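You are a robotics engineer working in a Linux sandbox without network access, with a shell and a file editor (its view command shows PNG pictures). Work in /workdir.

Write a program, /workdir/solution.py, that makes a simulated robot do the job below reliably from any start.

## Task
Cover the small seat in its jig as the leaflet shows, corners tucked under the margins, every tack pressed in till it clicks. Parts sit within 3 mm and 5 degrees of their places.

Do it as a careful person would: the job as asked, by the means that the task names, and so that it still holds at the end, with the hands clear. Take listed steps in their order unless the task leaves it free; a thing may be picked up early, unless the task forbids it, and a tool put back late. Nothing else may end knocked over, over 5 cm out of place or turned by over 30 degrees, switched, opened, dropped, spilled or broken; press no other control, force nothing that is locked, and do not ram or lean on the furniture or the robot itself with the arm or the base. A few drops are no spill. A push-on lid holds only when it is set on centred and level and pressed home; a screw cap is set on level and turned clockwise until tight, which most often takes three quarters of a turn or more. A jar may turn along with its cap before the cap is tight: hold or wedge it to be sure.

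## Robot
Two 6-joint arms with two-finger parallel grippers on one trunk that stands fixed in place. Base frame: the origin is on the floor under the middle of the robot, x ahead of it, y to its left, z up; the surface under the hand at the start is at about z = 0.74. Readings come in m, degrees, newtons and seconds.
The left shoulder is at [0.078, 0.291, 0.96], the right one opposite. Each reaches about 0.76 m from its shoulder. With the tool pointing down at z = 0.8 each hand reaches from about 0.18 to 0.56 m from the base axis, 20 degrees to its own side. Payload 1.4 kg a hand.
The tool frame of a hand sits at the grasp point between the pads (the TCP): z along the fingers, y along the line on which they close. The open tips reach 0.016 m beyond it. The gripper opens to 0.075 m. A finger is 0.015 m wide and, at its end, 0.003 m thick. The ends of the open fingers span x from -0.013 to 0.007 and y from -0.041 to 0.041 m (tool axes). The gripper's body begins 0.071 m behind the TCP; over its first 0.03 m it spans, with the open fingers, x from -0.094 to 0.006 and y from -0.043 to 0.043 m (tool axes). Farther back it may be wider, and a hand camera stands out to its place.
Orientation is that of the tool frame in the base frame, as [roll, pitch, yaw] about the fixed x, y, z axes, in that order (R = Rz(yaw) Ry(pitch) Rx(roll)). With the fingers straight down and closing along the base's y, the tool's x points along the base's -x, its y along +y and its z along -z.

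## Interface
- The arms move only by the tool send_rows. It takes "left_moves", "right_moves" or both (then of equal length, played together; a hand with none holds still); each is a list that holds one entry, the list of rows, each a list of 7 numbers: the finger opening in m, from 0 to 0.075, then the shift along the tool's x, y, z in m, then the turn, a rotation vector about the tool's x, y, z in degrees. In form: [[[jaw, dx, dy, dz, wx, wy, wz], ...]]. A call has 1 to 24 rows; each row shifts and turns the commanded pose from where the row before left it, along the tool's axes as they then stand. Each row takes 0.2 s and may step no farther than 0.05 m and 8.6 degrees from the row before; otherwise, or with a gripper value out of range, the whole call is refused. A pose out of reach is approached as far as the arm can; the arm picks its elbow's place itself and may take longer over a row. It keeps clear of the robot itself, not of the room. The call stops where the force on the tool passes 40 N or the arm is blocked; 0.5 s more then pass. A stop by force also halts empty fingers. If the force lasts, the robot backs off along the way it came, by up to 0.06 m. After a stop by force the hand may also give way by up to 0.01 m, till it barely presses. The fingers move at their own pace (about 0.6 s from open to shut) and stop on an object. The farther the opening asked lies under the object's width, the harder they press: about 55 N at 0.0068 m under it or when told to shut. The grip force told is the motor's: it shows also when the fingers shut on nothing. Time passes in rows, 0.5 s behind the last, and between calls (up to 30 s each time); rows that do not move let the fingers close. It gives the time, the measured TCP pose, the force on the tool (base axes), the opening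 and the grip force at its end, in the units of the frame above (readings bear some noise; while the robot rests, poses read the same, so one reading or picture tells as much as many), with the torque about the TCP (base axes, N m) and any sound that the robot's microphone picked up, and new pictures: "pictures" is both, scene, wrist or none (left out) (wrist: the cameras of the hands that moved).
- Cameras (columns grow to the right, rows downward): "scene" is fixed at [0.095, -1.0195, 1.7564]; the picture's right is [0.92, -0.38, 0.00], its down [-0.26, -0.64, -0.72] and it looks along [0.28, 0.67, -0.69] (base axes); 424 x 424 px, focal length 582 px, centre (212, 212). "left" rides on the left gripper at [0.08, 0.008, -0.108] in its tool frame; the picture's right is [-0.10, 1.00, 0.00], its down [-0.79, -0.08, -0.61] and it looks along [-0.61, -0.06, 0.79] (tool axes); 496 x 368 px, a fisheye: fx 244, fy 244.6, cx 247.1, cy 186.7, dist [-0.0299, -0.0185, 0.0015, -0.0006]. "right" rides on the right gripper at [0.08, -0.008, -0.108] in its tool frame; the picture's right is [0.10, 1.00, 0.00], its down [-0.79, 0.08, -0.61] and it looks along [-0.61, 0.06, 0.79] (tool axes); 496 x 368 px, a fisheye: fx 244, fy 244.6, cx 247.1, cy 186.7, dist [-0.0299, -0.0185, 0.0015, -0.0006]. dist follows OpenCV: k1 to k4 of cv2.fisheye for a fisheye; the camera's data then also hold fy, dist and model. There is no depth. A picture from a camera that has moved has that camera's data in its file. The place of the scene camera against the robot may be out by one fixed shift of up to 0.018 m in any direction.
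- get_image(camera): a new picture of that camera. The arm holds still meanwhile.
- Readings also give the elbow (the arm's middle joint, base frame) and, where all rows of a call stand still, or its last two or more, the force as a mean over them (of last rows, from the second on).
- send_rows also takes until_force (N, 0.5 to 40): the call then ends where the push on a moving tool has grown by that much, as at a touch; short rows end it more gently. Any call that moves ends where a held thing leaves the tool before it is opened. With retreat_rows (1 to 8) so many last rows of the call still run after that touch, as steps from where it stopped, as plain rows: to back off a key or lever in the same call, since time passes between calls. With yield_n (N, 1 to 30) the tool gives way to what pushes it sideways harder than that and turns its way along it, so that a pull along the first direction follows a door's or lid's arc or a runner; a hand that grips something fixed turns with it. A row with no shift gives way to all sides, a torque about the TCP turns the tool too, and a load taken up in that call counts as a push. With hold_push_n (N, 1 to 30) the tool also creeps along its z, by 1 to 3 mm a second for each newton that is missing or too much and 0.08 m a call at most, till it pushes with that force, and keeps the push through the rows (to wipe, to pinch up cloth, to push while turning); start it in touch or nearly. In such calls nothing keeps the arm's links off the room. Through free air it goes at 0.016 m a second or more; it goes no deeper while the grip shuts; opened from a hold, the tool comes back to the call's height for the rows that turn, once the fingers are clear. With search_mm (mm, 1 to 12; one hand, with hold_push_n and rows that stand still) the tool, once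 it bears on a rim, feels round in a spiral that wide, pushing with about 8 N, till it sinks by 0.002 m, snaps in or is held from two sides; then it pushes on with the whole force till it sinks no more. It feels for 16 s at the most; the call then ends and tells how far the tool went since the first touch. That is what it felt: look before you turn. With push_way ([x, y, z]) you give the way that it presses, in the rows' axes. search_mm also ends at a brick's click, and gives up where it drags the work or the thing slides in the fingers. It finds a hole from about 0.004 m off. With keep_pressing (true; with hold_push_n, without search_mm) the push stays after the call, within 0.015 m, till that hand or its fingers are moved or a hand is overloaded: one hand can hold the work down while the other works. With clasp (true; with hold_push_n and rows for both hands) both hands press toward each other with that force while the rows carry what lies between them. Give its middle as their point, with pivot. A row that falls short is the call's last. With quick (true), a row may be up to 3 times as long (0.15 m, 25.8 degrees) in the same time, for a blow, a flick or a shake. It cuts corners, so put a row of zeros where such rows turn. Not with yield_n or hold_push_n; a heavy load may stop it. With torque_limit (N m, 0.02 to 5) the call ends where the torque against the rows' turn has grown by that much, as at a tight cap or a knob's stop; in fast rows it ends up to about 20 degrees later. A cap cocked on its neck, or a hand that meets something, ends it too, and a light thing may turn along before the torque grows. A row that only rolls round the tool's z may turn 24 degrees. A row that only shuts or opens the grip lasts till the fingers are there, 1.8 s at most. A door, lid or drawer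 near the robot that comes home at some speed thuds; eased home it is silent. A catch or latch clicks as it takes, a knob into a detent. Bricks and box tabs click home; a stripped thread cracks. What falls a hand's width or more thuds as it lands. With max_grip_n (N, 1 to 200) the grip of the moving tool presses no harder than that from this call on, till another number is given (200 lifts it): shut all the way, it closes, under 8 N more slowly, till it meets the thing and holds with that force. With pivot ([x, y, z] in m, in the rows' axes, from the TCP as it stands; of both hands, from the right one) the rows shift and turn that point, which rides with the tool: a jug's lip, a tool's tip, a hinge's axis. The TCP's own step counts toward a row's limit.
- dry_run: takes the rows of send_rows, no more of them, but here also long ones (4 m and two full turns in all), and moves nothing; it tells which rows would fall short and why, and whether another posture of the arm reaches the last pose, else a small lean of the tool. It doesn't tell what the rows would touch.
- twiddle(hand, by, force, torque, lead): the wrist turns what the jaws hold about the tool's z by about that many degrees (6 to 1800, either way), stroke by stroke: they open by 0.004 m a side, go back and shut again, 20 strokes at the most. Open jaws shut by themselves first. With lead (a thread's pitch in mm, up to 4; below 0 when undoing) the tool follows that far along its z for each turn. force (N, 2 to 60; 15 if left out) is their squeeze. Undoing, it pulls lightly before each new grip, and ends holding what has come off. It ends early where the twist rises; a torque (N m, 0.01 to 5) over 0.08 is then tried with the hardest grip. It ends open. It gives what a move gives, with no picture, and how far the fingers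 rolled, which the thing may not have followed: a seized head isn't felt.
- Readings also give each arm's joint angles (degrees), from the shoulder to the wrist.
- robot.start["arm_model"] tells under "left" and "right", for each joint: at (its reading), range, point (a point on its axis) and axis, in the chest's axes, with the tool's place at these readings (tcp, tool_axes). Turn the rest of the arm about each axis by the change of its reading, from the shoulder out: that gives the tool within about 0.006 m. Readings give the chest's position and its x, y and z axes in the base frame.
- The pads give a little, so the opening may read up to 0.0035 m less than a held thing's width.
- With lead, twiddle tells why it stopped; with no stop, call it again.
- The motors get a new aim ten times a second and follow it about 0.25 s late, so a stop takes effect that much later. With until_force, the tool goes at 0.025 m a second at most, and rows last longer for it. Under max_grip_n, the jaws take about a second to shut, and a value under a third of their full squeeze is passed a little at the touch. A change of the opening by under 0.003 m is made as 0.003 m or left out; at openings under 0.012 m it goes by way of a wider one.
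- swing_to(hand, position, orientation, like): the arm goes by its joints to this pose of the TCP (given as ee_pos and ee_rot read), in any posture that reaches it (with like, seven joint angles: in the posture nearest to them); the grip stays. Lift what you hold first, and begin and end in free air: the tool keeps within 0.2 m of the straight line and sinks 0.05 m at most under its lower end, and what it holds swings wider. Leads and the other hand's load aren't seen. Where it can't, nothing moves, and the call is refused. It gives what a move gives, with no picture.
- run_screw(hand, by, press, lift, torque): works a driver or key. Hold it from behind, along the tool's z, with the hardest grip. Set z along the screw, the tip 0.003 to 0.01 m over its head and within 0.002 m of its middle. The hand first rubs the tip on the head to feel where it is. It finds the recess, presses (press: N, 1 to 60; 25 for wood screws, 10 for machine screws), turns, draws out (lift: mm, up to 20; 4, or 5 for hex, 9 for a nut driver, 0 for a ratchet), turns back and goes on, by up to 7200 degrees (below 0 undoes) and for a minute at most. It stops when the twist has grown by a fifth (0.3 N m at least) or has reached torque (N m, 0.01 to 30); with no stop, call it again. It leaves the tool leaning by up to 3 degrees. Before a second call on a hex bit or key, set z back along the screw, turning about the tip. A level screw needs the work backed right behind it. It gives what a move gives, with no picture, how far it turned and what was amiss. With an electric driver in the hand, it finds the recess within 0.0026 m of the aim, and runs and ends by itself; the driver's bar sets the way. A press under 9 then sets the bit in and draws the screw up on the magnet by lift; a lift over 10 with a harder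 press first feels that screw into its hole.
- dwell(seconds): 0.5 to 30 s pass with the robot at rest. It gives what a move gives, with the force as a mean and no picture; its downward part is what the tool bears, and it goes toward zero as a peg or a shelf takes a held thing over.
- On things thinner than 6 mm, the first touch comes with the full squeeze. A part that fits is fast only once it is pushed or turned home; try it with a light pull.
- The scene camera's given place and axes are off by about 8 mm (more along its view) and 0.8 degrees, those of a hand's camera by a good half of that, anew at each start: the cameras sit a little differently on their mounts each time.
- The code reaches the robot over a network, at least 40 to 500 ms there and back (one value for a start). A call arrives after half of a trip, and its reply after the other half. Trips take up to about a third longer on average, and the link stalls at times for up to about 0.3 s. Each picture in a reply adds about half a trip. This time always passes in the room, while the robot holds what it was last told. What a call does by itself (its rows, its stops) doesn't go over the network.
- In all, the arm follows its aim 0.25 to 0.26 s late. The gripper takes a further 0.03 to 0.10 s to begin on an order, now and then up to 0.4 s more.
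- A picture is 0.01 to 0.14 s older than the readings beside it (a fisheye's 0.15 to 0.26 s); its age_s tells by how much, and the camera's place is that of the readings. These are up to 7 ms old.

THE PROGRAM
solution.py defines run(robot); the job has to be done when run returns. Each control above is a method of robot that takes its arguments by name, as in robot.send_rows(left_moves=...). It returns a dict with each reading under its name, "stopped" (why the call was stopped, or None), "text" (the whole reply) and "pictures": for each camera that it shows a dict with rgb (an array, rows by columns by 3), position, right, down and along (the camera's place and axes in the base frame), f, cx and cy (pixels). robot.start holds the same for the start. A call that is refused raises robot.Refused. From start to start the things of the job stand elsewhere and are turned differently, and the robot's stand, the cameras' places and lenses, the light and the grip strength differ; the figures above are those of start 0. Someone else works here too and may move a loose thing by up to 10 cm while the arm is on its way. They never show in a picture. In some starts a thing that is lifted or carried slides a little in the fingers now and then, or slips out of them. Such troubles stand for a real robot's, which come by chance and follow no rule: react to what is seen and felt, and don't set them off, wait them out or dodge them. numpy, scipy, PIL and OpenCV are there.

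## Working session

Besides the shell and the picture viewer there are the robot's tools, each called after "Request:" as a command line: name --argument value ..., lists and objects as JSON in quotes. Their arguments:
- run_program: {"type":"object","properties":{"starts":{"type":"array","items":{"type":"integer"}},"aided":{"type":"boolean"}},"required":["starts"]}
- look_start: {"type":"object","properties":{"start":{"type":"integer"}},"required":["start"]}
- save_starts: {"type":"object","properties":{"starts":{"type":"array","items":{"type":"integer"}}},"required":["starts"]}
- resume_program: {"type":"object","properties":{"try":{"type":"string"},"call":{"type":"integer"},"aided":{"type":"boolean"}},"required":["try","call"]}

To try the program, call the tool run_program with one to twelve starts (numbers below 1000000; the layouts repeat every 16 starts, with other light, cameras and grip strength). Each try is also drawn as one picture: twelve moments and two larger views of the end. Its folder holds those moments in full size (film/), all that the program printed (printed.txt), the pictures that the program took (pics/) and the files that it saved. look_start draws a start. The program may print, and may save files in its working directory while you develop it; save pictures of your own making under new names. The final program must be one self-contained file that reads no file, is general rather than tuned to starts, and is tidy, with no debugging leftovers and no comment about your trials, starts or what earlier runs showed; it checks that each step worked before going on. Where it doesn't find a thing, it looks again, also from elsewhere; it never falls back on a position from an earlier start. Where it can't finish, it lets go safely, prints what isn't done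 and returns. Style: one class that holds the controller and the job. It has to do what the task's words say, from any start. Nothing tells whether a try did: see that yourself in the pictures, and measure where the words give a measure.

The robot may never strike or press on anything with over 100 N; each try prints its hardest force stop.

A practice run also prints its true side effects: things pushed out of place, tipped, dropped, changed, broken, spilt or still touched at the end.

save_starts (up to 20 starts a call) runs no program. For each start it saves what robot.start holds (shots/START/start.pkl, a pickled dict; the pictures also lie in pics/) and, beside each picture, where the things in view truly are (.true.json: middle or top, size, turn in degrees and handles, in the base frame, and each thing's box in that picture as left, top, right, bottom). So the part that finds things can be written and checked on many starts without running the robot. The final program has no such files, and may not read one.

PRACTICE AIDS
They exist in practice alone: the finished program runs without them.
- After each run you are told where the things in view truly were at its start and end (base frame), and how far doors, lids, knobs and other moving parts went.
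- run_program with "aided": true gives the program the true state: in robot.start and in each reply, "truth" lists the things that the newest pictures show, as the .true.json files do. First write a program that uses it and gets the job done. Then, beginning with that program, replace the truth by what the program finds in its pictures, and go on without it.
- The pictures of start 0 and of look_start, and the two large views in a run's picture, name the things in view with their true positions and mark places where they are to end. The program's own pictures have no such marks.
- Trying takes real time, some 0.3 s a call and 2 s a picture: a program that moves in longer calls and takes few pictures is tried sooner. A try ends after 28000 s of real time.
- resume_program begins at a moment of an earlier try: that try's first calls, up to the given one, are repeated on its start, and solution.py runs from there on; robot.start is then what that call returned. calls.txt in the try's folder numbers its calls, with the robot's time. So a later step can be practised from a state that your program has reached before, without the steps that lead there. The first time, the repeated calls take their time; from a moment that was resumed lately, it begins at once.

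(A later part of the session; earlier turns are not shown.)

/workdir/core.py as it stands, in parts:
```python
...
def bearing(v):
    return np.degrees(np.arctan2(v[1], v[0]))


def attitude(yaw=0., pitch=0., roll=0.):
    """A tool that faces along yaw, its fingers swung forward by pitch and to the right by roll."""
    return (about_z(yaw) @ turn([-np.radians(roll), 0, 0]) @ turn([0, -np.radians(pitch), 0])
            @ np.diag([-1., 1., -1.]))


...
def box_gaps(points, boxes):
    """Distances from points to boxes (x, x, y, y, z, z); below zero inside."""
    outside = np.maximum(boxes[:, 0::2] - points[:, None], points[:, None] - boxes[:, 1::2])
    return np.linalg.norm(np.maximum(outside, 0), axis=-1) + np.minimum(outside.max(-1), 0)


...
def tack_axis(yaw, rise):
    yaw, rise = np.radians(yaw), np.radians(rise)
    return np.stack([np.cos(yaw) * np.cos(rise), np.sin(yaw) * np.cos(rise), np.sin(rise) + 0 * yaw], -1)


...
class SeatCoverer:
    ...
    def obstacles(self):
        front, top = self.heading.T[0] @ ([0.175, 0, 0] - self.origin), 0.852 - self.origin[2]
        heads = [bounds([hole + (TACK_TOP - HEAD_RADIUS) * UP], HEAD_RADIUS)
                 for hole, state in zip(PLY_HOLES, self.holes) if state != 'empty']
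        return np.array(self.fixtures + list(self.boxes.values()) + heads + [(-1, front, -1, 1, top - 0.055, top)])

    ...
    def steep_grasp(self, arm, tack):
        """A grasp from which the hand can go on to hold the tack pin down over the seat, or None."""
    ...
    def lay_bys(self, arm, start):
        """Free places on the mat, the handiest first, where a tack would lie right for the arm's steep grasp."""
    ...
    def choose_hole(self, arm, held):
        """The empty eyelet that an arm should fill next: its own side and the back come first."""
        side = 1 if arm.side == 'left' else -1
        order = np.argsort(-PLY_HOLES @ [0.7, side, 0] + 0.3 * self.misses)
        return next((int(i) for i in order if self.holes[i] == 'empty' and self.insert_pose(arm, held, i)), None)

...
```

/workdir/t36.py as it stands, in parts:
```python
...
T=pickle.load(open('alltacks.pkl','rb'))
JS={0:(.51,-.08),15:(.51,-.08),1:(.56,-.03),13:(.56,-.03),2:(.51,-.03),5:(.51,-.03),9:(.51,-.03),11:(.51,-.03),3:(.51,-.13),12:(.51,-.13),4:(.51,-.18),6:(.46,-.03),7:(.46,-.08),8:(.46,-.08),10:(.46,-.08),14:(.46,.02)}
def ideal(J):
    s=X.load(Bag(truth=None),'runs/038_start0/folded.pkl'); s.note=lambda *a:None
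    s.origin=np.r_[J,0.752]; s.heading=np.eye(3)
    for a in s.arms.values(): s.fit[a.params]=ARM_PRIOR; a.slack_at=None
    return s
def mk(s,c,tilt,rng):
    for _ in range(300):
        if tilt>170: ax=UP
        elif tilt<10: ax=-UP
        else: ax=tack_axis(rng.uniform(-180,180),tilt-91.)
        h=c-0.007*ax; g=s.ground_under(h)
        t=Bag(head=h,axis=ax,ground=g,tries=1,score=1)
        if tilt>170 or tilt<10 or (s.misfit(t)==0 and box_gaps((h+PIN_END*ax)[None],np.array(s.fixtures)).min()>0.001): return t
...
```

```bash
cd /workdir && sed -n 1500,1830p core.py; cat devx.py; cat t36.py; cat tr.sh o.sh
```

```text
        """Look down on a place for tacks; returns the picture, or None if neither arm gets there."""
        arms = self.nearest_arms(place + [0, 0.06 if self.active.side == 'left' else -0.06, 0])
        for arm in arms:
            pose = self.vantage(arm, place, distance, turned)
            if pose is not None:
                self.use(arm)
                self.travel(arm, *pose, jaw=0.06)
                view = self.look(arm)
                self.note_tacks(view, place)
                return view
        return None

    def seek_tacks(self, times):
        """Look over the front of the table; from the second time on farther afield and from other sides."""
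        for side in (-1, 1) if self.active.side == 'right' else (1, -1):
            for x, y in TACK_GROUNDS if times else TACK_GROUNDS[:3]:
                if side * y > TABLE_END:
                    self.view_ground(np.array([x, side * y, 0.]), 0.23, side * (0, 0, 45, -45)[times % 4])

    def inspect(self, tack):
        """Look closely at a tack; from further sides unless it is plain how it lies."""
        last = None
        for turned in np.roll([0, 60, -60], -int(tack.tries > 1) * int(tack.tries)):
            place = tack.head
            view = self.view_ground(place, 0.17, turned)
            if view is None:
                continue
            tack = min(self.tacks, key=lambda other: np.linalg.norm(other.head - place), default=None)
            if tack is None or np.linalg.norm(tack.head - place) > 0.03:
                raise Trouble('a tack isn\'t where it was')
            self.note(self.active, 'inspect', tack, round(tack.score, 2), round(bearing(tack.axis)))
            plain = tack.score > 0.9 and abs(tack.axis[2]) < 0.1 and unit(view.pos - tack.head)[2] > 0.9
            if plain or last is not None and last.axis @ tack.axis > 0.98:
                return tack
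            last = tack
        raise Trouble('it isn\'t clear how a tack lies')

    def take_tack(self, arm, tack, grasp):
        """Take a tack and note its pose in the tool's axes."""
        self.use(arm)
        over = grasp.pos + (0.032 if tack.axis[2] > 0.5 else 0.026) * UP
        self.travel(arm, over, grasp.rot, jaw=grasp.jaw)
        self.close_in(arm, over, grasp.rot, within=0.003)
        view = self.look(arm)
        again = self.fit_tack(view, project(view, tack.head), like=tack)
        if again.score < 0.45 or np.linalg.norm(again.head - tack.head) > 0.006:
            raise Trouble('a tack has moved')
        self.note(arm, 'again', again, grasp.kind, round(again.score, 2), np.round((again.head - tack.head) * 1000, 1))
        pos = grasp.pos + again.head - tack.head
        self.settle(arm, pos + (0.018 if tack.axis[2] > 0.5 else 0.012) * UP, grasp.rot, rows=2)
        self.steer(arm, pos, grasp.rot, rows=5)
        self.grip(arm, 0., 25)
        if abs(arm.width - GRIP_WIDTHS[grasp.kind]) > 0.0017:
            raise Trouble('the fingers don\'t get hold of a tack')
        self.tacks = [other for other in self.tacks if other is not tack]
        arm.held = held = self.in_hand(Bag(head=again.head, axis=tack.axis), *self.tool(arm))
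        held.width, held.tries, held.mishaps = arm.width, tack.tries, 0
        if grasp.kind != 'ends':
            held.head[1], held.axis = 0, unit(held.axis * [1, 0, 1])
        self.nudge(arm, 0.025 * UP)
        self.note(arm, 'lifted', held, np.round(held.head * 1000, 1))
        self.check_hold(arm, 'tack', held.width - 0.002)

    @staticmethod
    def in_hand(tack, pos, rot):
        return Bag(head=rot.T @ (tack.head - pos), axis=rot.T @ tack.axis)

    def lay_down(self, arm, places):
        """Lay the held tack down at the first of some places that suits the way it is held; returns that place."""
        for place in islice(places, 40):
            pose = self.lay_pose(arm, arm.held, place, 0.0015)
            if pose is not None:
                break
        else:
            raise Trouble('there is no room to lay a tack down')
        self.travel(arm, pose[0] + 0.02 * UP, pose[1])
        self.check_hold(arm, 'tack', arm.held.width - 0.002)
        self.steer(arm, *pose, rows=4)
        place.tries, arm.held = arm.held.tries, None
        self.tacks.append(place)
        self.let_go(arm, arm.width + 0.012)
        return place

    def plan_shift(self, tack):
        """The arm and the grasp that take a tack, and the lay-bys where it would suit an arm that has an eyelet to fill."""
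        pin_down = Bag(head=np.array([0., 0., 0.009]), axis=attitude(0, 90 - STEEP).T @ -UP)
        arms = self.nearest_arms(tack.head)
        grasps = [grasp for grasp in self.grasps(tack) if lay_pitches(self.in_hand(tack, grasp.pos, grasp.rot))]
        ways = sorted(product(grasps, arms), key=lambda way: (way[1] is not arms[0]) - way[0].merit)
        ways = list(islice(((grasp, arm) for grasp, arm in ways if self.reaches(arm, grasp.pos, grasp.rot, 0.032)
                            and self.clearance(grasp.pos + 0.026 * UP, grasp.rot, grasp.jaw) > 0.003), 16))
        ways = ways[min(max(tack.tries - 2, 0) * 2, len(ways) // 2):]
        for user in (arm for arm in arms if self.choose_hole(arm, pin_down) is not None):
            places = self.lay_bys(user, tack.head)
            for grasp, arm in ways:
                places, trials = tee(places)
                held = self.in_hand(tack, grasp.pos, grasp.rot)
                if any(self.lay_pose(arm, held, place) for place in islice(trials, 30)):
                    self.note(arm, 'shift', grasp.kind, round(grasp.yaw), grasp.pitch, round(grasp.merit, 1))
                    return arm, grasp, places
        raise Trouble('neither hand can get at a tack')

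    def hole_place(self, index):
        """The mouth of an eyelet, as far over toward the hole beneath as is of use."""
        hole = self.on_part(self.ply.part, PLY_HOLES[index])
        eyelets = np.vstack([self.on_part(flap.part, flap.eyelets) for flap in self.margins])
        eyelet = eyelets[np.linalg.norm(eyelets - hole, axis=1).argmin()]
        return np.r_[(0.6 * hole + 0.4 * eyelet)[:2], RIM + 0.001]

    def insert_pose(self, arm, held, index):
        """The tool's pose that has a held tack's point at the mouth of an eyelet, or None."""
        hole, pitch = self.hole_place(index), min(np.degrees(np.arctan2(held.axis[0], held.axis[2])), 53)
        for turned in (0, 15, -15, 30, -30, 45, -45):
            rot = attitude(self.radial(arm, hole) + turned, pitch)
            pos = hole - rot @ (held.head + PIN_END * held.axis)
            if (self.clearance(pos - 0.009 * UP, rot, 0.027, RIM) > 0.003 and self.stretch(arm, pos, rot) < 0.503
                    and self.reaches(arm, pos - 0.01 * UP, rot, 0.06)):
                return pos, rot
        return None

    def choose_hole(self, arm, held):
        """The empty eyelet that an arm should fill next: its own side and the back come first."""
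        side = 1 if arm.side == 'left' else -1
        order = np.argsort(-PLY_HOLES @ [0.7, side, 0] + 0.3 * self.misses)
        return next((int(i) for i in order if self.holes[i] == 'empty' and self.insert_pose(arm, held, i)), None)

    def insert_tack(self, arm, index):
        """Stand the held tack in an eyelet, feeling round for the opening."""
        held = arm.held
        pos, rot = self.insert_pose(arm, held, index) or (None, None)
        self.goal(arm, pos, rot)
        self.travel(arm, pos + 0.05 * UP, rot)
        self.look(arm)
        self.note(arm, 'carried', held, index)
        mouth = self.hole_place(index) - rot @ (held.head + PIN_END * held.axis)
        ahead = unit(rot[:, 2] * [1, 1, 0])
        for along, aside in FEELERS:
            self.check_hold(arm, 'tack', held.width - 0.002)
            pos = mouth + along * ahead + aside * np.cross(UP, ahead)
            self.settle(arm, pos + 0.004 * UP, rot, rows=2 if along or aside else 5)
            self.note(arm, 'over', held, np.round(self.hole_place(index) * 1000, 1))
            self.steer(arm, pos - 0.005 * UP, rot, rows=4)
            if self.tool(arm)[0][2] > pos[2] - 0.003:
                self.ease(arm, np.zeros(3), np.zeros(3), rows=10, swirl=0.002)
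            if self.tool(arm)[0][2] < pos[2] - 0.003:
                self.ease(arm, -0.006 * UP, np.zeros(3), rows=6, swirl=0.001)
            self.note(arm, 'tried', held, round((pos[2] - self.tool(arm)[0][2]) * 1000, 1))
            if self.tool(arm)[0][2] < pos[2] - 0.007 or arm.width < held.width - 0.002:
                arm.held = None
                if self.holes[index] == 'empty':
                    self.holes[index] = 'standing'
                self.let_go(arm, 0.026, 0.025)
                return
        self.misses[index] += 1
        raise Trouble('a tack doesn\'t go into its eyelet')

    def stand_tack(self, tack):
        """Bring a loose tack into an empty eyelet, by way of a lay-by if it lies awkwardly."""
        for _ in range(3):
            tack = self.inspect(tack)
            for arm in self.nearest_arms(tack.head):
                grasp = self.steep_grasp(arm, tack)
                index = grasp and self.choose_hole(arm, self.in_hand(tack, grasp.pos, grasp.rot))
                if index is not None:
                    self.take_tack(arm, tack, grasp)
                    self.insert_tack(arm, index)
                    return
            arm, grasp, places = self.plan_shift(tack)
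            self.take_tack(arm, tack, grasp)
            tack = self.lay_down(arm, places)
        raise Trouble('a tack doesn\'t come to lie right')

    def press_plan(self, index):
        """The arm and the steepest pose that has the ends of its shut fingers on a tack's head."""
        top = np.r_[self.hole_place(index)[:2], TACK_TOP]
        ways = product(self.arms.values(), (5, 15, 22, 28, 33, 38, 43, 48, 53), (0, 20, -20))
        for arm, pitch, turned in sorted(ways, key=lambda way: way[1] + 12 * (way[0] is not self.active)):
            rot = attitude(self.radial(arm, top) + turned, pitch)
            points = SHUT_FINGERS @ rot.T
            pos = top - points[points[:, 2] < points[:, 2].min() + 0.0003].mean(0)
            if (self.stretch(arm, pos, rot) < 0.495 and self.reaches(arm, pos - 0.01 * UP, rot, 0.045)
                    and self.clearance(pos + 0.006 * UP, rot, 0.) > 0.004 and self.clearance(pos, rot, None) > 0.006):
                self.note(arm, 'press', index, arm.side, pitch, turned)
                return arm, pos, rot
        raise Trouble('neither hand can press a tack')

    def shows_head(self, view, index):
        """Whether a picture shows a tack's head on an eyelet; None where it can't tell."""
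        head = np.r_[self.hole_place(index)[:2], TACK_TOP - HEAD_HALF]
        patch = self.patch(view, head)
        if patch.seen < 0.6 or patch.distance > 0.27 or patch.ray[2] > -0.5:
            return None
        score = tack_match(patch, head[None], -UP[None])[0]
        self.note(self.active, 'standing', index, round(score, 2))
        return score > 0

    def miss_tack(self, index):
        """Note that an eyelet has lost its tack, which may lie close by."""
        self.holes[index] = 'empty'
        self.misses[index] += 1
        self.tacks.append(Bag(head=self.hole_place(index) + HEAD_RADIUS * UP, axis=UP, ground=RIM, score=0, tries=0))

    def press_tack(self, index):
        """Press a standing tack till it clicks.

        The foam gives under a slow push, so the push is a brisk one. Leaning fingers tend to skid ahead, so they aim at
        the near side of the head and draw back a little.
        """
        arm, pos, rot = self.press_plan(index)
        self.use(arm)
        lean = rot[:, 2] * [1, 1, 0]
        for gap, further in RUN_UPS:
            self.travel(arm, pos + 0.025 * UP, rot, jaw=0.)
            if self.shows_head(self.look(arm), index) == False:
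                self.miss_tack(index)
                raise Trouble('a tack doesn\'t stand in its eyelet')
            if self.holes[index] == 'home':
                return
            self.settle(arm, pos + gap * UP - 0.0105 * lean + further * unit(lean), rot, within=0.0012)
            start, axes = arm.aim
            rows = self.rows_to(arm, start - (0.06 + gap) * (UP + 0.4 * self.heading @ lean), axes, 0.15)
            self.send(arm, rows + self.rows_to(arm, start + 0.01 * UP, axes, 0.15), quick=True)
            self.note(arm, 'jab', gap)
            self.loosen()
            if self.reply['stopped']:
                self.let_go(arm, 0., 0.02)
        if self.holes[index] != 'home':
            self.misses[index] += 1
            raise Trouble('a tack doesn\'t click')

    def recover(self):
        """After a mishap: lay down a tack that is still held, or note about where it fell, and draw the hand up."""
        arm = self.active
        held = arm.held
        if held is not None and arm.width > 0.0012:
            held.mishaps += 1
            if held.mishaps < 4:
                self.draw_up(arm, 0.025)
                self.lay_down(arm, self.lay_bys(arm, self.tool(arm)[0]))
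                return
            self.nudge(arm, -self.tool(arm)[0][2] * UP, until_force=10)
        if held is not None:
            below = np.r_[self.tool(arm)[0][:2], 0]
            below[2] = self.ground_under(below) + HEAD_RADIUS
            self.tacks.append(Bag(head=below, axis=UP, ground=0., score=0, tries=0))
        arm.held = None
        self.let_go(arm, min(arm.width + 0.01, 0.075) if arm.jaw < arm.width - 0.002 else arm.jaw, 0.025)

    def check_tacks(self):
        """Look over the seat for a head on every eyelet."""
        unchecked = list(range(len(self.holes)))
        for index in range(len(self.holes)):
            view = self.look_at(self.hole_place(index) * [0.5, 0.5, 1]) if index in unchecked else None
            for other in list(unchecked) if view else ():
                shows = self.shows_head(view, other)
                if shows is not None:
                    unchecked.remove(other)
                    if not shows:
                        self.miss_tack(other)
        return all(state == 'home' for state in self.holes)

    def set_tacks(self):
        searches = 0
        for _ in range(90):
            tacks = [tack for tack in self.tacks if tack.tries <= 2 * searches]
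            standing = [index for index, state in enumerate(self.holes) if state == 'standing' and self.misses[index] < 4]
            try:
                if self.active.held is not None:
                    self.recover()
                elif standing:
                    self.press_tack(standing[0])
                elif 'empty' not in self.holes:
                    if self.check_tacks():
                        return
                    if 'empty' not in self.holes:
                        break
                elif tacks:
                    side = 1 if self.active.side == 'left' else -1
                    tack = min(tacks, key=lambda tack: tack.tries + abs(tack.head[1]) + 0.8 * (side * tack.head[1] < -0.05))
                    tack.tries += 1
                    self.stand_tack(tack)
                elif searches < 6:
                    searches += 1
                    self.seek_tacks(searches - 1)
                else:
                    break
            except Trouble as trouble:
                print(f'{trouble}; going on')
                self.attempt(self.recover)
        raise Trouble(f'only {self.holes.count("home")} of the {len(self.holes)} tacks have clicked')

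    @staticmethod
    def attempt(step, *arguments):
        try:
            step(*arguments)
        except Trouble as trouble:
            print(trouble)

    # ---------------------------------------------------------------- the job

    def prepare(self):
        self.find_jig()
        self.survey()
        for slab in (self.foam, self.ply):
            self.seat_slab(slab)
        self.fold_flaps(self.corners)
        self.ply.covered = True
        self.fold_flaps(self.margins)

    def run(self):
        try:
            self.prepare()
            self.set_tacks()
            print('The seat is covered, and all ten tacks have clicked.')
        except Trouble as trouble:
            print(f'Not done: {trouble}.')
            if self.active is not None:
                self.attempt(self.recover)
        if self.active is not None:
            self.attempt(self.park, self.active)
import sys, pickle, os, traceback
sys.path.insert(0,os.environ.get('CORE','/workdir'))
from core import *
np.set_printoptions(precision=4,suppress=True,linewidth=200)
class Rec:
    "records calls"
    def __init__(s,robot):
        s.r=robot; s.start=robot.start; s.Refused=robot.Refused; s.log=[('start',{},robot.start)]; s.n=0; s.truth=robot.start.get('truth')
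    def __getattr__(s,name):
        def f(**k):
            r=getattr(s.r,name)(**k); s.n+=1
            s.log.append((name,k,{**r,'text':r['text'][-300:] if r.get('stopped') or r.get('heard') else '','pictures':{c:{**p,'rgb':None} for c,p in (r.get('pictures') or {}).items()}}))
            if 'truth' in r: s.truth=r['truth']
            if r.get('heard') or r.get('stopped'): say(f'   !{s.n}',r.get('heard'),str(r.get('stopped'))[:100],[l for l in r['text'].split('\n') if l.startswith('stops so')])
            return r
        return f
OUT=None
def say(*a):
    global OUT
    if OUT is None: OUT=open('out.txt','w')
    print(*a,file=OUT,flush=True)
class X(SeatCoverer):
    def tru(s,name):
        return [t for t in s.robot.truth if name in t['name']]
    def loc(s,c): return np.array(c)-s.J()
    def rep(s,arm,tag=''):
        p,R=s.tool(arm); r=s.reply
        extra=[l for l in r['text'].split('\n') if not l.startswith(('left','right','chest','time_s'))]
        say(f'#{s.robot.n}',arm.side[0],tag,'t',round(r['time_s']),'p',np.round(p*1000).astype(int),'w',arm.width,)
    def note(s,arm,tag,*a):
        if tag=='held' and a[0] is not None: a=(np.round(a[0][0]*1000,1),np.degrees(rotvec(a[0][1])).round(1))
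        if tag in QUIET: return
        if a and isinstance(a[0],Bag):
            p,R=s.tool(arm) if hasattr(a[0],'width') else (0,np.eye(3))
            h=p+R@a[0].head; ax=R@a[0].axis; s.rep(arm,tag+' '+' '.join(str(x) for x in a[1:])+s.near(h+0.007*ax,ax)); return
        s.rep(arm,tag+' '+' '.join(str(x) for x in a))
        if tag in ('found',): s.slabs()
    def near(s,p,ax=None):
        if s.robot.truth and s.tru('tack'):
            t=min(s.tru('tack'),key=lambda t:np.linalg.norm(s.loc(t['centre'])-p)); return f" | mid {np.round(p*1000).astype(int)} {round(np.degrees(np.arccos(np.clip(-ax[2],-1,1))))} err {np.round((p-s.loc(t['centre']))*1000,1)} {t['tilt']} |"
        return f" | mid {np.round(p*1000).astype(int)} |"
    def flaps(s): say('   flaps',{t['name'].replace(' linen',''):t['now'] for t in s.tru('linen') if 'now' in t})
    def save(s,name):
        d={k:v for k,v in vars(s).items() if k!='robot'}
        pickle.dump((d,s.robot.n),open(name+'.pkl','wb')); say('CHECKPOINT',name,s.robot.n)
    @classmethod
    def load(cls,robot,path):
        s=cls.__new__(cls); d,n=pickle.load(open(path,'rb')); vars(s).update(d); s.robot=robot; robot.n=n
        s.refresh(); return s
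    def refresh(s):
        f=SeatCoverer.__new__(SeatCoverer); f.robot=Bag(start=pickle.load(open('/workdir/runs/015_start0/log.pkl','rb'))[0][2]); SeatCoverer.__init__(f,f.robot)
        if hasattr(s,'spread'): s.sureness=np.diag(s.spread**-2.); del s.spread
        for k,v in vars(f).items():
            if not hasattr(s,k): setattr(s,k,v)
        for a,b in zip(s.corners+s.margins,f.corners+f.margins): a.holes=b.holes
        for n in ('foam','ply'):
            for k,v in vars(getattr(f,n)).items():
                if k not in ('part','covered'): setattr(getattr(s,n),k,v)
        s.fixtures=FIXTURES+BATTENS
        for n in ('foam','ply'):
            if s.ply.covered: s.boxes.pop(n,None)
        for fl in s.corners+s.margins:
            if not hasattr(fl,'tries'): fl.tries=0
        for n,a in f.arms.items():
            for k,v in vars(a).items():
                if not hasattr(s.arms[n],k): setattr(s.arms[n],k,v)
    def snap(s,side): return s.robot.get_image(camera=side)
    def learn(s,v,m):
        arm=s.arms[v.side]; p0=s.tool(arm)[0]; n=SeatCoverer.learn(s,v,m)
        if VERB[0]: say('   look',v.side,len(m),n,'jump',np.round((s.tool(arm)[0]-p0)*1000,1))
        return n
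    def slabs(s):
        if s.robot.truth: say('      truth',[(t['name'][:9],np.round((np.array(t['centre'])-s.J())*1000).tolist(),t['yaw'],t['tilt']) for t in s.tru('foam')+s.tru('ply')],{t['name'].replace(' linen',''):t['now'] for t in s.tru('linen') if abs(t.get('now',-35)+35)>1})
    def J(s):
        c=np.array([[x,y,0.752] for x in (0.46,0.51,0.56) for y in (0.02,-0.03,-0.08,-0.13,-0.18)])
        return c[np.linalg.norm(c-s.origin,axis=1).argmin()]
VERB=[1]; QUIET={'held','entry','down','corner','pressed','fold','lifted','carried','over'}
def main(robot,f):
    import core,shutil; core.print=say; shutil.copy(core.__file__,'core.py')
    rec=Rec(robot)
    try: f(rec)
    except Exception: say(traceback.format_exc()); print('EXC')
    finally: pickle.dump(rec.log,open('log.pkl','wb'))
def cam_at(s,arm,cam,R):
    return np.array(cam)-R@arm.camera_pos,R

def draw_tacks(s,views,found,name,K=3):
    ims=[]
    for v,ts in zip(views,found):
        for t in ts:
            c=project(v,t.head); x,y=int(c[0]),int(c[1]); r=30
            im=cv2.getRectSubPix(v.rgb,(2*r+1,2*r+1),(x,y)); im=cv2.resize((255*(im/255)**0.7).astype(np.uint8),None,fx=K,fy=K,interpolation=cv2.INTER_CUBIC)
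            e1=unit(np.cross(t.axis,[0.3,0.2,1])); e2=np.cross(t.axis,e1); A=np.linspace(0,2*np.pi,24)[:,None]
            f=lambda P:((project(v,P)-[x-r,y-r]+0.5)*K-0.5).round().astype(np.int32)
            for k in (-1,1):
                for u in f(t.head+k*HEAD_HALF*t.axis+HEAD_RADIUS*(np.cos(A)*e1+np.sin(A)*e2)): cv2.circle(im,tuple(map(int,u)),0,(255,0,0))
            cv2.polylines(im,[f(t.head+np.outer([HEAD_HALF,PIN_END],t.axis))],False,(255,0,0))
            cv2.putText(im,'%.2f %d %d %d'%(t.score,*(t.head*1000).round()),(0,10),0,0.4,(255,255,0)); ims.append(im)
    while len(ims)%10: ims.append(0*ims[0])
    cv2.imwrite(name,np.vstack([np.hstack(ims[i:i+10]) for i in range(0,len(ims),10)])[...,::-1])

class Replay:
    "plays the replies of a logged run back"
    class Refused(Exception): pass
    def __init__(s,run):
        s.log=pickle.load(open(f'/workdir/runs/{run}/log.pkl','rb')); s.start=s.log[0][2]; s.i=0; s.n=0; s.truth=s.start.get('truth')
        import glob
        P=[p for _,_,r in s.log[1:] for p in (r.get('pictures') or {}).values()]
        F=sorted(glob.glob(f'/workdir/runs/{run}/pics/*.png'),key=lambda f:int(os.path.basename(f).split('_')[0]))
        for p,f in zip(P[::-1],F[::-1]): p['file']=f
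    def __getattr__(s,name):
        if name.startswith('__'): raise AttributeError(name)
        def f(**k):
            s.i+=1; s.n+=1
            if s.i>=len(s.log): raise StopIteration
            r=s.log[s.i][2]; s.truth=r.get('truth',s.truth)
            return {**r,'pictures':{c:{**p,'rgb':cv2.imread(p['file'])[...,::-1].copy()} for c,p in (r.get('pictures') or {}).items()}}
        return f
def show_marks(s,v,marks=None):
    im=(255*(v.rgb/255)**0.8).astype(np.uint8).copy()
    for m in (v.marks if marks is None else marks): cv2.circle(im,tuple(int(round(u)) for u in m[2]),5,(255,0,0),1)
    return im
def tile(ims,cols,name='/workdir/v/a.png'):
    ims=list(ims)
    while len(ims)%cols: ims.append(0*ims[0])
    cv2.imwrite(name,np.vstack([np.hstack(ims[i:i+cols]) for i in range(0,len(ims),cols)])[...,::-1])

class P(X):
    "plays only the pictures of a logged run back"
    def travel(s,*a,**k): pass
    def send(s,*a,**k): return s.reply
    def picture(s,arm):
        r=s.robot
        while True:
            r.i+=1; r.n=r.i; name,k,rep=r.log[r.i]; s.take(rep); r.truth=rep.get('truth',r.truth)
            nxt=r.log[r.i+1] if r.i+1<len(r.log) else None
            if rep.get('pictures') and not (nxt and nxt[1].get('pictures')): break
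        side=list(rep['pictures'])[0]
        return s.make_view(s.arms[side],rep['pictures'][side])
from devx import *
import devx,time
devx.say=lambda *a:None
T=pickle.load(open('alltacks.pkl','rb'))
JS={0:(.51,-.08),15:(.51,-.08),1:(.56,-.03),13:(.56,-.03),2:(.51,-.03),5:(.51,-.03),9:(.51,-.03),11:(.51,-.03),3:(.51,-.13),12:(.51,-.13),4:(.51,-.18),6:(.46,-.03),7:(.46,-.08),8:(.46,-.08),10:(.46,-.08),14:(.46,.02)}
def ideal(J):
    s=X.load(Bag(truth=None),'runs/038_start0/folded.pkl'); s.note=lambda *a:None
    s.origin=np.r_[J,0.752]; s.heading=np.eye(3)
    for a in s.arms.values(): s.fit[a.params]=ARM_PRIOR; a.slack_at=None
    return s
def mk(s,c,tilt,rng):
    for _ in range(300):
        if tilt>170: ax=UP
        elif tilt<10: ax=-UP
        else: ax=tack_axis(rng.uniform(-180,180),tilt-91.)
        h=c-0.007*ax; g=s.ground_under(h)
        t=Bag(head=h,axis=ax,ground=g,tries=1,score=1)
        if tilt>170 or tilt<10 or (s.misfit(t)==0 and box_gaps((h+PIN_END*ax)[None],np.array(s.fixtures)).min()>0.001): return t
if __name__=='__main__':
    rng=np.random.default_rng(int(sys.argv[1]))
    for L in range(int(sys.argv[1])%2,16,2):
        s=ideal(JS[L]); s.tacks=[t for t in (mk(s,c,tilt,rng) for c,yaw,tilt in T[L]) if t]; out=[]
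        for t in s.tacks:
            t0=time.time()
            try:
                arm,g,pl=s.plan_shift(t)
                if g.merit<2.5 or abs(t.axis[2])>0.1: out.append(f'{np.round(t.head*1000).astype(int).tolist()} {round(bearing(t.axis))}/{round(np.degrees(np.arcsin(t.axis[2])))} {arm.side[0]} {g.kind} p{g.pitch} g{g.gap*1000:.1f}'.replace(', ',','))
            except Trouble: out.append(f'{np.round(t.head*1000).astype(int).tolist()} {round(bearing(t.axis))}/{round(np.degrees(np.arcsin(t.axis[2])))} NONE')
        print(L,len(s.tacks),' | '.join(out),flush=True)
#!/bin/bash
# troubles of runs
for d in runs/$1*; do echo "== $d $(grep -c snap $d/out.txt) snaps; $(tail -2 $d/out.txt | head -1 | sed "s/'home'/H/g; s/'empty'/e/g; s/'standing'/S/g; s/, //g" | cut -c1-100)"; grep -v '^#\|^   \|^CHECK\|^\[' $d/out.txt | cut -c1-130| sort | uniq -c | sort -rn; grep '^   !' $d/out.txt | grep -v 'snap None' | cut -c1-110; done
#!/bin/bash
# show out.txt of a run
for d in runs/$1*; do echo "== $d"; cat $d/out.txt | grep -v '^  File\|^    [a-z~^]\|^Trace\|^ *[~^]*$' | sed 's/drilled s/ply/; s/firm foam/foam/; s/\.0,/,/g; s/\.0\]/]/g; s/  */ /g' | cut -c1-${2:-200} | sed -n "${3:-1,400}p"; done
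```

```bash
cd /workdir && cat > t37.py <<'E'
from t36 import *
rng=np.random.default_rng(0)
for L in (12,3,4):
    s=ideal(JS[L]); s.tacks=[t for t in (mk(s,c,tilt,rng) for c,yaw,tilt in T[L]) if t]
    print(L,[np.round(t.head*1000).astype(int).tolist() for t in s.tacks])
    pin_down = Bag(head=np.array([0., 0., 0.009]), axis=attitude(0, 90 - STEEP).T @ -UP)
    for arm in s.arms.values():
        t0=time.time()
        P=list(s.lay_bys(arm,np.array([-0.1,-0.3,0])))
        d={}
        for p in P: d.setdefault(tuple(np.round(p.head[:2]*1000).astype(int).tolist()),[]).append(round(bearing(p.axis)))
        print(arm.side,s.choose_hole(arm,pin_down),len(P),d,round(time.time()-t0,1))
    s.tacks=[]
    for arm in s.arms.values():
        P=list(s.lay_bys(arm,np.array([-0.1,-0.3,0])))
        d={}
        for p in P: d.setdefault(tuple(np.round(p.head[:2]*1000).astype(int).tolist()),[]).append(round(bearing(p.axis)))
        print(' empty',arm.side,len(P),d)
E
python t37.py
```

```text
12 [[-175, 155, 8], [-185, 10, 8], [-90, 242, 8], [-172, 525, -4], [-172, 293, 8], [-88, -345, 8], [-180, -210, 8], [-109, -155, 8], [-173, -121, 8], [-167, -283, 8]]
left 6 3 {(-90, 360): [-90], (-90, 390): [-90, -115]} 0.3
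right 7 1 {(-160, -30): [-65]} 0.2
 empty left 6 {(-160, 150): [65], (-180, 150): [65], (-180, 180): [65], (-90, 360): [-90], (-90, 390): [-90, -115]}
 empty right 23 {(-160, -90): [-65], (-160, -60): [-65], (-160, -120): [-65], (-160, -150): [-65], (-160, -30): [-65], (-160, 0): [-65], (-160, 30): [-65], (-160, 60): [-65], (-180, -90): [-65], (-180, -120): [65, -65], (-180, -60): [90, -65], (-180, -150): [65, -65], (-180, -30): [-65], (-180, -180): [65, -65], (-180, 0): [-65], (-180, 30): [-65], (-180, 60): [-65], (-180, 90): [-65], (-180, 120): [-65]}
3 [[-177, -42, 8], [-129, -1, 8], [-221, 287, -4], [-218, 240, -4], [-155, 460, -8], [-144, -186, 8], [-231, -274, -8], [-141, -463, -4], [-123, -436, 8], [-193, -331, 8]]
left 6 6 {(-160, 150): [65], (-180, 150): [65], (-180, 180): [65], (-90, 360): [-90], (-90, 390): [-90, -115]} 0.5
right 7 10 {(-160, 30): [-65], (-160, 60): [-65], (-180, -120): [65], (-180, -150): [65, -65], (-180, 0): [-65], (-180, 30): [-65], (-180, 60): [-65], (-180, 90): [-65], (-180, 120): [-65]} 0.6
 empty left 6 {(-160, 150): [65], (-180, 150): [65], (-180, 180): [65], (-90, 360): [-90], (-90, 390): [-90, -115]}
 empty right 23 {(-160, -90): [-65], (-160, -60): [-65], (-160, -120): [-65], (-160, -150): [-65], (-160, -30): [-65], (-160, 0): [-65], (-160, 30): [-65], (-160, 60): [-65], (-180, -90): [-65], (-180, -120): [65, -65], (-180, -60): [90, -65], (-180, -150): [65, -65], (-180, -30): [-65], (-180, -180): [65, -65], (-180, 0): [-65], (-180, 30): [-65], (-180, 60): [-65], (-180, 90): [-65], (-180, 120): [-65]}
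4 [[-192, 11, 8], [-117, 315, 8], [-214, 265, -3], [-97, 245, 8], [-188, 316, 8], [-208, -407, 8], [-117, -405, 8], [-227, -117, -4], [-225, -315, -8], [-134, -142, 8]]
left 6 3 {(-90, 360): [-90], (-90, 390): [-90, -115]} 0.3
right 7 15 {(-160, -60): [65], (-160, 60): [-65], (-180, -90): [65], (-180, -120): [65, -65], (-180, -60): [65], (-180, -150): [65, -65], (-180, -180): [65, -65], (-180, 60): [-90, -65], (-180, 90): [-65], (-180, 120): [-65], (-180, 150): [-65]} 0.8
 empty left 3 {(-90, 360): [-90], (-90, 390): [-90, -115]}
 empty right 28 {(-160, -90): [-65], (-160, -60): [65, -65], (-160, -120): [-65], (-160, -150): [-65], (-160, -30): [-65], (-160, 0): [-65], (-160, 30): [-65], (-160, 60): [-65], (-180, -90): [65, -65], (-180, -120): [65, -65], (-180, -60): [90, 65, -65], (-180, -150): [65, -65], (-180, -30): [-65], (-180, -180): [65, -65], (-180, 0): [-65], (-180, 30): [-65], (-180, 60): [-90, -65], (-180, 90): [-65], (-180, 120): [-65], (-180, 150): [-65]}
```

```bash
cd /workdir && cat > t38.py <<'E'
from t36 import *
from multiprocessing import Pool
def f(a):
    J,side=a
    s=ideal(J); s.tacks=[]; arm=s.arms[side]; out=[f'{J} {side}']
    ys=np.arange(-0.42,0.43,0.03)
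    for x in (-0.195,-0.18,-0.16,-0.11,-0.09,-0.07,0.0,0.025,0.05):
        row=[]
        for y in ys:
            head=np.array([x,y,HEAD_RADIUS])
            if box_gaps(head[None], s.obstacles()[2:]).min() < 0.022: row.append(' #'); continue
            n=0
            for yaw in range(-180,180,12):
                n+=all(s.steep_grasp(arm, Bag(head=head + [shift, 0, 0], axis=tack_axis(yaw + turned, 0), ground=0.))
                       for shift, turned in ((0.005, 7), (-0.005, -7), (0.005, -7), (-0.005, 7)))
            row.append('%2d'%n if n else ' .')
        out.append('%5d '%(x*1000)+' '.join(row))
    return '\n'.join(out)
if __name__=='__main__':
    print('      '+' '.join('%2d'%abs(round(y*100)) for y in np.arange(-0.42,0.43,0.03)))
    for o in Pool(8).map(f,[(J,sd) for J in ((.51,-.18),(.51,-.13),(.56,-.03),(.46,.02)) for sd in SIDES]): print(o)
E
nproc; time python t38.py
```

```text
2
      42 39 36 33 30 27 24 21 18 15 12  9  6  3  0  3  6  9 12 15 18 21 24 27 30 33 36 39 42
(0.51, -0.18) left
 -195  .  .  .  .  .  .  .  .  .  .  .  .  .  .  .  .  .  .  .  1  2  3  4  4  4  4  4  6  9
 -180  .  .  .  .  .  .  .  .  .  .  .  .  .  .  .  .  .  .  1  2  3  1  1  1  1  1  1  1  1
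 -160  #  #  #  #  #  #  #  #  #  .  .  .  .  .  .  1  2  2  3  4  #  #  #  #  #  #  #  #  #
 -110  .  .  .  .  .  .  .  .  .  #  #  #  #  #  #  #  #  #  #  #  1  .  .  .  .  .  .  .  3
  -90  .  .  .  .  .  .  .  .  .  #  #  #  #  #  #  #  #  #  #  #  1  .  .  .  .  .  2  5  6
  -70  .  .  .  .  .  .  .  .  .  #  #  #  #  #  #  #  #  #  #  #  .  .  .  .  .  .  .  2  5
    0  .  .  .  .  .  .  .  .  .  #  #  #  #  #  #  #  #  #  #  #  .  .  .  1  1  1  .  1  3
   25  .  .  .  .  .  .  .  .  .  #  #  #  #  #  #  #  #  #  #  #  .  .  .  .  .  .  2  3  2
   50  .  .  .  .  .  .  .  .  .  #  #  #  #  #  #  #  #  #  #  #  .  .  .  .  .  .  .  2  3
(0.51, -0.18) right
 -195  2  3  4  4  3  4  4  5  5  6  7  6  7  6  5  5  5  3  3  3  2  1  .  .  .  .  .  .  .
 -180  3  1  1  1  1  1  1  1  5  6  5  6  6  7  6  6  5  4  4  4  3  1  1  .  .  .  .  .  .
 -160  #  #  #  #  #  #  #  #  #  3  3  4  4  5  4  4  5  4  4  3  #  #  #  #  #  #  #  #  #
 -110  .  .  .  .  .  .  .  .  .  #  #  #  #  #  #  #  #  #  #  #  .  .  .  .  .  .  .  .  .
  -90  2  .  .  .  .  .  .  .  .  #  #  #  #  #  #  #  #  #  #  #  .  .  .  .  .  .  .  .  .
  -70  2  .  .  .  .  .  .  .  .  #  #  #  #  #  #  #  #  #  #  #  .  .  .  .  .  .  .  .  .
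    0  .  .  .  1  1  .  .  .  .  #  #  #  #  #  #  #  #  #  #  #  .  .  .  .  .  .  .  .  .
   25  .  .  .  .  .  .  .  .  .  #  #  #  #  #  #  #  #  #  #  #  .  .  .  .  .  .  .  .  .
   50  .  .  .  .  .  .  .  .  1  #  #  #  #  #  #  #  #  #  #  #  .  .  .  .  .  .  .  .  .
(0.51, -0.13) left
 -195  .  .  .  .  .  .  .  .  .  .  .  .  .  .  .  .  .  1  2  2  3  4  4  4  4  5  5  7 10
 -180  .  .  .  .  .  .  .  .  .  .  .  .  .  .  .  .  1  2  2  3  4  1  1  1  1  1  1  .  2
 -160  #  #  #  #  #  #  #  #  #  .  .  .  .  1  1  2  3  4  3  4  #  #  #  #  #  #  #  #  #
 -110  .  .  .  .  .  .  .  .  .  #  #  #  #  #  #  #  #  #  #  #  1  .  .  .  .  .  .  .  3
  -90  .  .  .  .  .  .  .  .  .  #  #  #  #  #  #  #  #  #  #  #  .  .  .  .  .  .  2  5  6
  -70  .  .  .  .  .  .  .  .  .  #  #  #  #  #  #  #  #  #  #  #  .  .  .  .  .  .  1  2  5
    0  .  .  .  .  .  .  .  .  .  #  #  #  #  #  #  #  #  #  #  #  .  1  1  1  .  .  .  1  3
   25  .  .  .  .  .  .  .  .  .  #  #  #  #  #  #  #  #  #  #  #  .  .  .  .  .  .  3  2  2
   50  .  .  .  .  .  .  .  .  .  #  #  #  #  #  #  #  #  #  #  #  .  .  .  .  .  .  2  3  2
(0.51, -0.13) right
 -195  3  5  4  4  4  5  5  6  6  6  6  5  6  5  4  4  4  3  2  1  1  .  .  .  .  .  .  .  .
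 -180  3  1  1  1  1  1  1  .  6  6  6  6  6  6  5  5  5  4  3  2  1  1  .  .  .  .  .  .  .
 -160  #  #  #  #  #  #  #  #  #  3  3  3  4  4  4  5  5  4  4  4  #  #  #  #  #  #  #  #  #
 -110  .  .  .  .  .  .  .  .  .  #  #  #  #  #  #  #  #  #  #  #  .  .  .  .  .  .  .  .  .
  -90  3  1  .  .  .  .  .  .  .  #  #  #  #  #  #  #  #  #  #  #  .  .  .  .  .  .  .  .  .
  -70  3  1  1  .  .  .  .  .  .  #  #  #  #  #  #  #  #  #  #  #  .  .  .  .  .  .  .  .  .
    0  .  1  1  1  .  .  .  .  .  #  #  #  #  #  #  #  #  #  #  #  .  .  .  .  .  .  .  .  .
   25  1  .  .  .  .  .  .  .  .  #  #  #  #  #  #  #  #  #  #  #  .  .  .  .  .  .  .  .  .
   50  .  .  .  .  .  .  1  1  1  #  #  #  #  #  #  #  #  #  #  #  .  .  .  .  .  .  .  .  .
(0.56, -0.03) left
 -195  .  .  .  .  .  .  .  .  .  .  1  1  2  3  3  3  4  5  6  5  5  5  5  5  6  5  6  6  9
 -180  .  .  .  .  .  .  .  .  .  .  1  1  2  2  3  3  4  5  4  5  5  1  .  .  .  .  .  .  3
 -160  #  #  #  #  #  #  #  #  #  .  .  .  1  2  2  3  4  4  4  4  #  #  #  #  #  #  #  #  #
 -110  .  .  .  .  .  .  .  .  .  #  #  #  #  #  #  #  #  #  #  #  .  .  .  .  .  .  .  .  1
  -90  .  .  .  .  .  .  .  .  .  #  #  #  #  #  #  #  #  #  #  #  .  .  .  .  .  .  2  3  4
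  -70  .  .  .  .  .  .  .  .  .  #  #  #  #  #  #  #  #  #  #  #  .  .  .  .  .  .  1  3  4
    0  .  .  .  .  .  .  .  .  .  #  #  #  #  #  #  #  #  #  #  #  .  .  .  .  .  .  .  .  1
   25  .  .  .  .  .  .  .  .  .  #  #  #  #  #  #  #  #  #  #  #  .  .  .  .  .  .  .  1  1
   50  .  .  .  .  .  .  .  .  .  #  #  #  #  #  #  #  #  #  #  #  .  .  .  1  .  .  .  2  .
(0.56, -0.03) right
 -195  7  6  5  5  6  5  6  5  5  5  5  5  7  5  4  3  3  3  2  1  1  .  .  .  .  .  .  .  .
 -180  3  1  .  .  .  .  .  .  5  5  5  5  4  5  4  3  3  2  2  1  1  .  .  .  .  .  .  .  .
 -160  #  #  #  #  #  #  #  #  #  3  4  4  4  4  4  3  2  2  1  .  #  #  #  #  #  #  #  #  #
 -110  1  .  .  .  .  .  .  .  .  #  #  #  #  #  #  #  #  #  #  #  .  .  .  .  .  .  .  .  .
  -90  3  2  1  .  .  .  .  .  .  #  #  #  #  #  #  #  #  #  #  #  .  .  .  .  .  .  .  .  .
  -70  3  2  1  .  .  .  .  .  .  #  #  #  #  #  #  #  #  #  #  #  .  .  .  .  .  .  .  .  .
    0  .  .  .  .  .  .  .  .  .  #  #  #  #  #  #  #  #  #  #  #  .  .  .  .  .  .  .  .  .
   25  1  .  .  .  .  .  .  .  .  #  #  #  #  #  #  #  #  #  #  #  .  .  .  .  .  .  .  .  .
   50  .  .  .  1  .  .  .  1  .  #  #  #  #  #  #  #  #  #  #  #  .  .  .  .  .  .  .  .  .
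(0.46, 0.02) left
 -195  .  .  .  .  .  .  .  .  .  .  .  .  .  .  .  1  1  1  1  1  1  1  1  1  1  1  1  2  5
 -180  .  .  .  .  .  .  .  .  .  .  .  .  .  .  .  1  1  1  1  1  1  .  .  .  .  .  .  .  1
 -160  #  #  #  #  #  #  #  #  #  .  .  .  .  1  2  2  2  2  2  2  #  #  #  #  #  #  #  #  #
 -110  .  .  .  .  .  .  .  .  .  #  #  #  #  #  #  #  #  #  #  #  1  .  .  .  .  .  .  .  2
  -90  .  .  .  .  .  .  .  .  .  #  #  #  #  #  #  #  #  #  #  #  .  .  .  .  .  .  2  5  7
  -70  .  .  .  .  .  .  .  .  .  #  #  #  #  #  #  #  #  #  #  #  .  .  .  .  .  .  1  3  6
    0  .  .  .  .  .  .  .  .  .  #  #  #  #  #  #  #  #  #  #  #  1  1  1  1  1  1  1  1  4
   25  .  .  .  .  .  .  .  .  .  #  #  #  #  #  #  #  #  #  #  #  .  .  .  .  .  .  2  3  3
   50  .  .  .  .  .  .  .  .  .  #  #  #  #  #  #  #  #  #  #  #  .  1  1  1  2  2  2  3  3
(0.46, 0.02) right
 -195  5  2  1  1  1  1  1  1  1  1  1  1  1  .  .  .  .  .  .  .  .  .  .  .  .  .  .  .  .
 -180  1  .  .  .  .  .  .  .  1  1  1  1  1  .  .  .  .  .  .  .  .  .  .  .  .  .  .  .  .
 -160  #  #  #  #  #  #  #  #  #  2  2  2  2  1  .  .  .  .  .  .  #  #  #  #  #  #  #  #  #
 -110  3  .  .  .  .  .  .  .  1  #  #  #  #  #  #  #  #  #  #  #  .  .  .  .  .  .  .  .  .
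  -90  7  5  2  .  .  .  .  .  .  #  #  #  #  #  #  #  #  #  #  #  .  .  .  .  .  .  .  .  .
  -70  6  3  1  .  .  .  .  .  .  #  #  #  #  #  #  #  #  #  #  #  .  .  .  .  .  .  .  .  .
    0  4  2  1  2  1  1  1  1  1  #  #  #  #  #  #  #  #  #  #  #  .  .  .  .  .  .  .  .  .
   25  4  3  3  .  .  .  .  .  .  #  #  #  #  #  #  #  #  #  #  #  .  .  .  .  .  .  .  .  .
   50  3  4  2  2  2  1  1  .  .  #  #  #  #  #  #  #  #  #  #  #  .  .  .  .  .  .  .  .  .
real	0m35.893s
user	1m10.298s
sys	0m0.282s
```

```bash
cd /workdir && cat > t38.py <<'E'
from t36 import *
from multiprocessing import Pool
def f(a):
    J,side=a
    s=ideal(J); s.tacks=[]; arm=s.arms[side]; out=[f'{J} {side}']
    sg=1 if side=='left' else -1
    for x,y in ((-.16,0),(-.16,.09),(-.16,.15),(-.18,.09),(-.18,.15),(-.18,.3),(-.195,.3),(-.195,.41),(-.09,.39),(-.09,.42),(0.025,.40)):
        head=np.array([x,y*sg,HEAD_RADIUS])
        ok=[yaw for yaw in range(-180,180,5) if s.steep_grasp(arm, Bag(head=head, axis=tack_axis(yaw, 0), ground=0.))]
        runs=[]
        for k in ok:
            if runs and runs[-1][1]==k-5: runs[-1][1]=k
            else: runs.append([k,k])
        out.append(f'({x},{y*sg}):'+','.join(f'{a}..{b}' for a,b in runs))
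    return ' '.join(out)
if __name__=='__main__':
    for o in Pool(2).map(f,[(J,sd) for J in ((.51,-.18),(.51,-.08),(.56,-.03),(.46,.02),(.46,-.08)) for sd in SIDES]): print(o)
E
time python t38.py
```

```text
(0.51, -0.18) left (-0.16,0):0..10 (-0.16,0.09):5..40 (-0.16,0.15):-155..-140,5..55 (-0.18,0.09):25..40 (-0.18,0.15):25..60 (-0.18,0.3):-80..-80,25..80 (-0.195,0.3):-85..-85,40..90 (-0.195,0.41):-135..-60,40..85 (-0.09,0.39):-130..-65,90..100 (-0.09,0.42):-140..-60,90..100 (0.025,0.4):-105..-65,80..85
(0.51, -0.18) right (-0.16,0):-85..-25,70..85 (-0.16,-0.09):-85..-40,50..70 (-0.16,-0.15):-85..-50,40..60,140..155 (-0.18,-0.09):-95..-40,50..80 (-0.18,-0.15):-95..-50,40..80 (-0.18,-0.3):-80..-80,25..80 (-0.195,-0.3):-90..-85,40..85 (-0.195,-0.41):40..75 (-0.09,-0.39):-100..-90,55..65 (-0.09,-0.42):-100..-95,30..60 (0.025,-0.4):-100..-90,40..45
(0.51, -0.08) left (-0.16,0):5..40 (-0.16,0.09):10..70 (-0.16,0.15):-155..-140,15..85 (-0.18,0.09):25..70 (-0.18,0.15):25..95 (-0.18,0.3):-80..-60,30..80 (-0.195,0.3):-85..-60,40..90 (-0.195,0.41):-135..-40,50..85 (-0.09,0.39):-130..-55,90..100 (-0.09,0.42):-125..-45,90..100 (0.025,0.4):-95..-55,80..100
(0.51, -0.08) right (-0.16,0):-85..-15 (-0.16,-0.09):-85..-25,70..70 (-0.16,-0.15):-85..-35,60..60,140..155 (-0.18,-0.09):-95..-25,70..80 (-0.18,-0.15):-95..-30,60..80 (-0.18,-0.3):-80..-60,30..80 (-0.195,-0.3):-90..-60,40..85 (-0.195,-0.41):-85..-85,40..120 (-0.09,-0.39):-100..-90,55..90 (-0.09,-0.42):-100..-90,30..85 (0.025,-0.4):-100..-80,40..65
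(0.56, -0.03) left (-0.16,0):10..50 (-0.16,0.09):20..75 (-0.16,0.15):-150..-140,25..85 (-0.18,0.09):15..80 (-0.18,0.15):-80..-80,20..95 (-0.18,0.3):-80..-55,45..80 (-0.195,0.3):-85..-55,40..90 (-0.195,0.41):-135..-35,65..85 (-0.09,0.39):-105..-55,90..100 (-0.09,0.42):-100..-40,90..100 (0.025,0.4):-70..-50,80..85
(0.56, -0.03) right (-0.16,0):-70..-15 (-0.16,-0.09):-85..-25 (-0.16,-0.15):-85..-30,140..150 (-0.18,-0.09):-95..-20,80..80 (-0.18,-0.15):-95..-30,70..80 (-0.18,-0.3):-80..-55,45..80 (-0.195,-0.3):-90..-55,40..85 (-0.195,-0.41):-85..-75,25..120 (-0.09,-0.39):-100..-90,55..90 (-0.09,-0.42):-100..-90,35..85 (0.025,-0.4):-90..-80,45..60
(0.46, 0.02) left (-0.16,0):50..80 (-0.16,0.09):50..85 (-0.16,0.15):-155..-140,50..85 (-0.18,0.09):65..95 (-0.18,0.15):-80..-75,65..95 (-0.18,0.3):-80..-65,65..80 (-0.195,0.3):-85..-75,75..90 (-0.195,0.41):-135..-75,75..85 (-0.09,0.39):-130..-55,90..100 (-0.09,0.42):-115..-30,90..100 (0.025,0.4):-90..-40,80..100
(0.46, 0.02) right (-0.16,0):-65..-50 (-0.16,-0.09):-85..-50 (-0.16,-0.15):-85..-50,140..155 (-0.18,-0.09):-95..-65 (-0.18,-0.15):-95..-65,80..80 (-0.18,-0.3):-80..-65,65..80 (-0.195,-0.3):-90..-75,75..85 (-0.195,-0.41):-85..-75,75..135 (-0.09,-0.39):-100..-90,55..130 (-0.09,-0.42):-100..-90,30..135 (0.025,-0.4):-100..-80,45..95
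(0.46, -0.08) left (-0.16,0): (-0.16,0.09):50..75 (-0.16,0.15):-155..-140,50..85 (-0.18,0.09):65..75 (-0.18,0.15):65..95 (-0.18,0.3):-80..-65,65..80 (-0.195,0.3):-85..-75,75..90 (-0.195,0.41):-135..-75,75..85 (-0.09,0.39):-130..-55,90..100 (-0.09,0.42):-155..-40,90..100 (0.025,0.4):-105..-50,80..100
(0.46, -0.08) right (-0.16,0):-85..-50 (-0.16,-0.09):-85..-50,70..70 (-0.16,-0.15):-85..-50,60..60,140..155 (-0.18,-0.09):-95..-65,75..80 (-0.18,-0.15):-95..-65,65..80 (-0.18,-0.3):-80..-65,65..80 (-0.195,-0.3):-90..-75,75..85 (-0.195,-0.41):75..135 (-0.09,-0.39):-100..-90,55..105 (-0.09,-0.42):-100..-90,30..95 (0.025,-0.4):-100..-80,40..75
real	0m8.180s
user	0m14.023s
sys	0m0.175s
```

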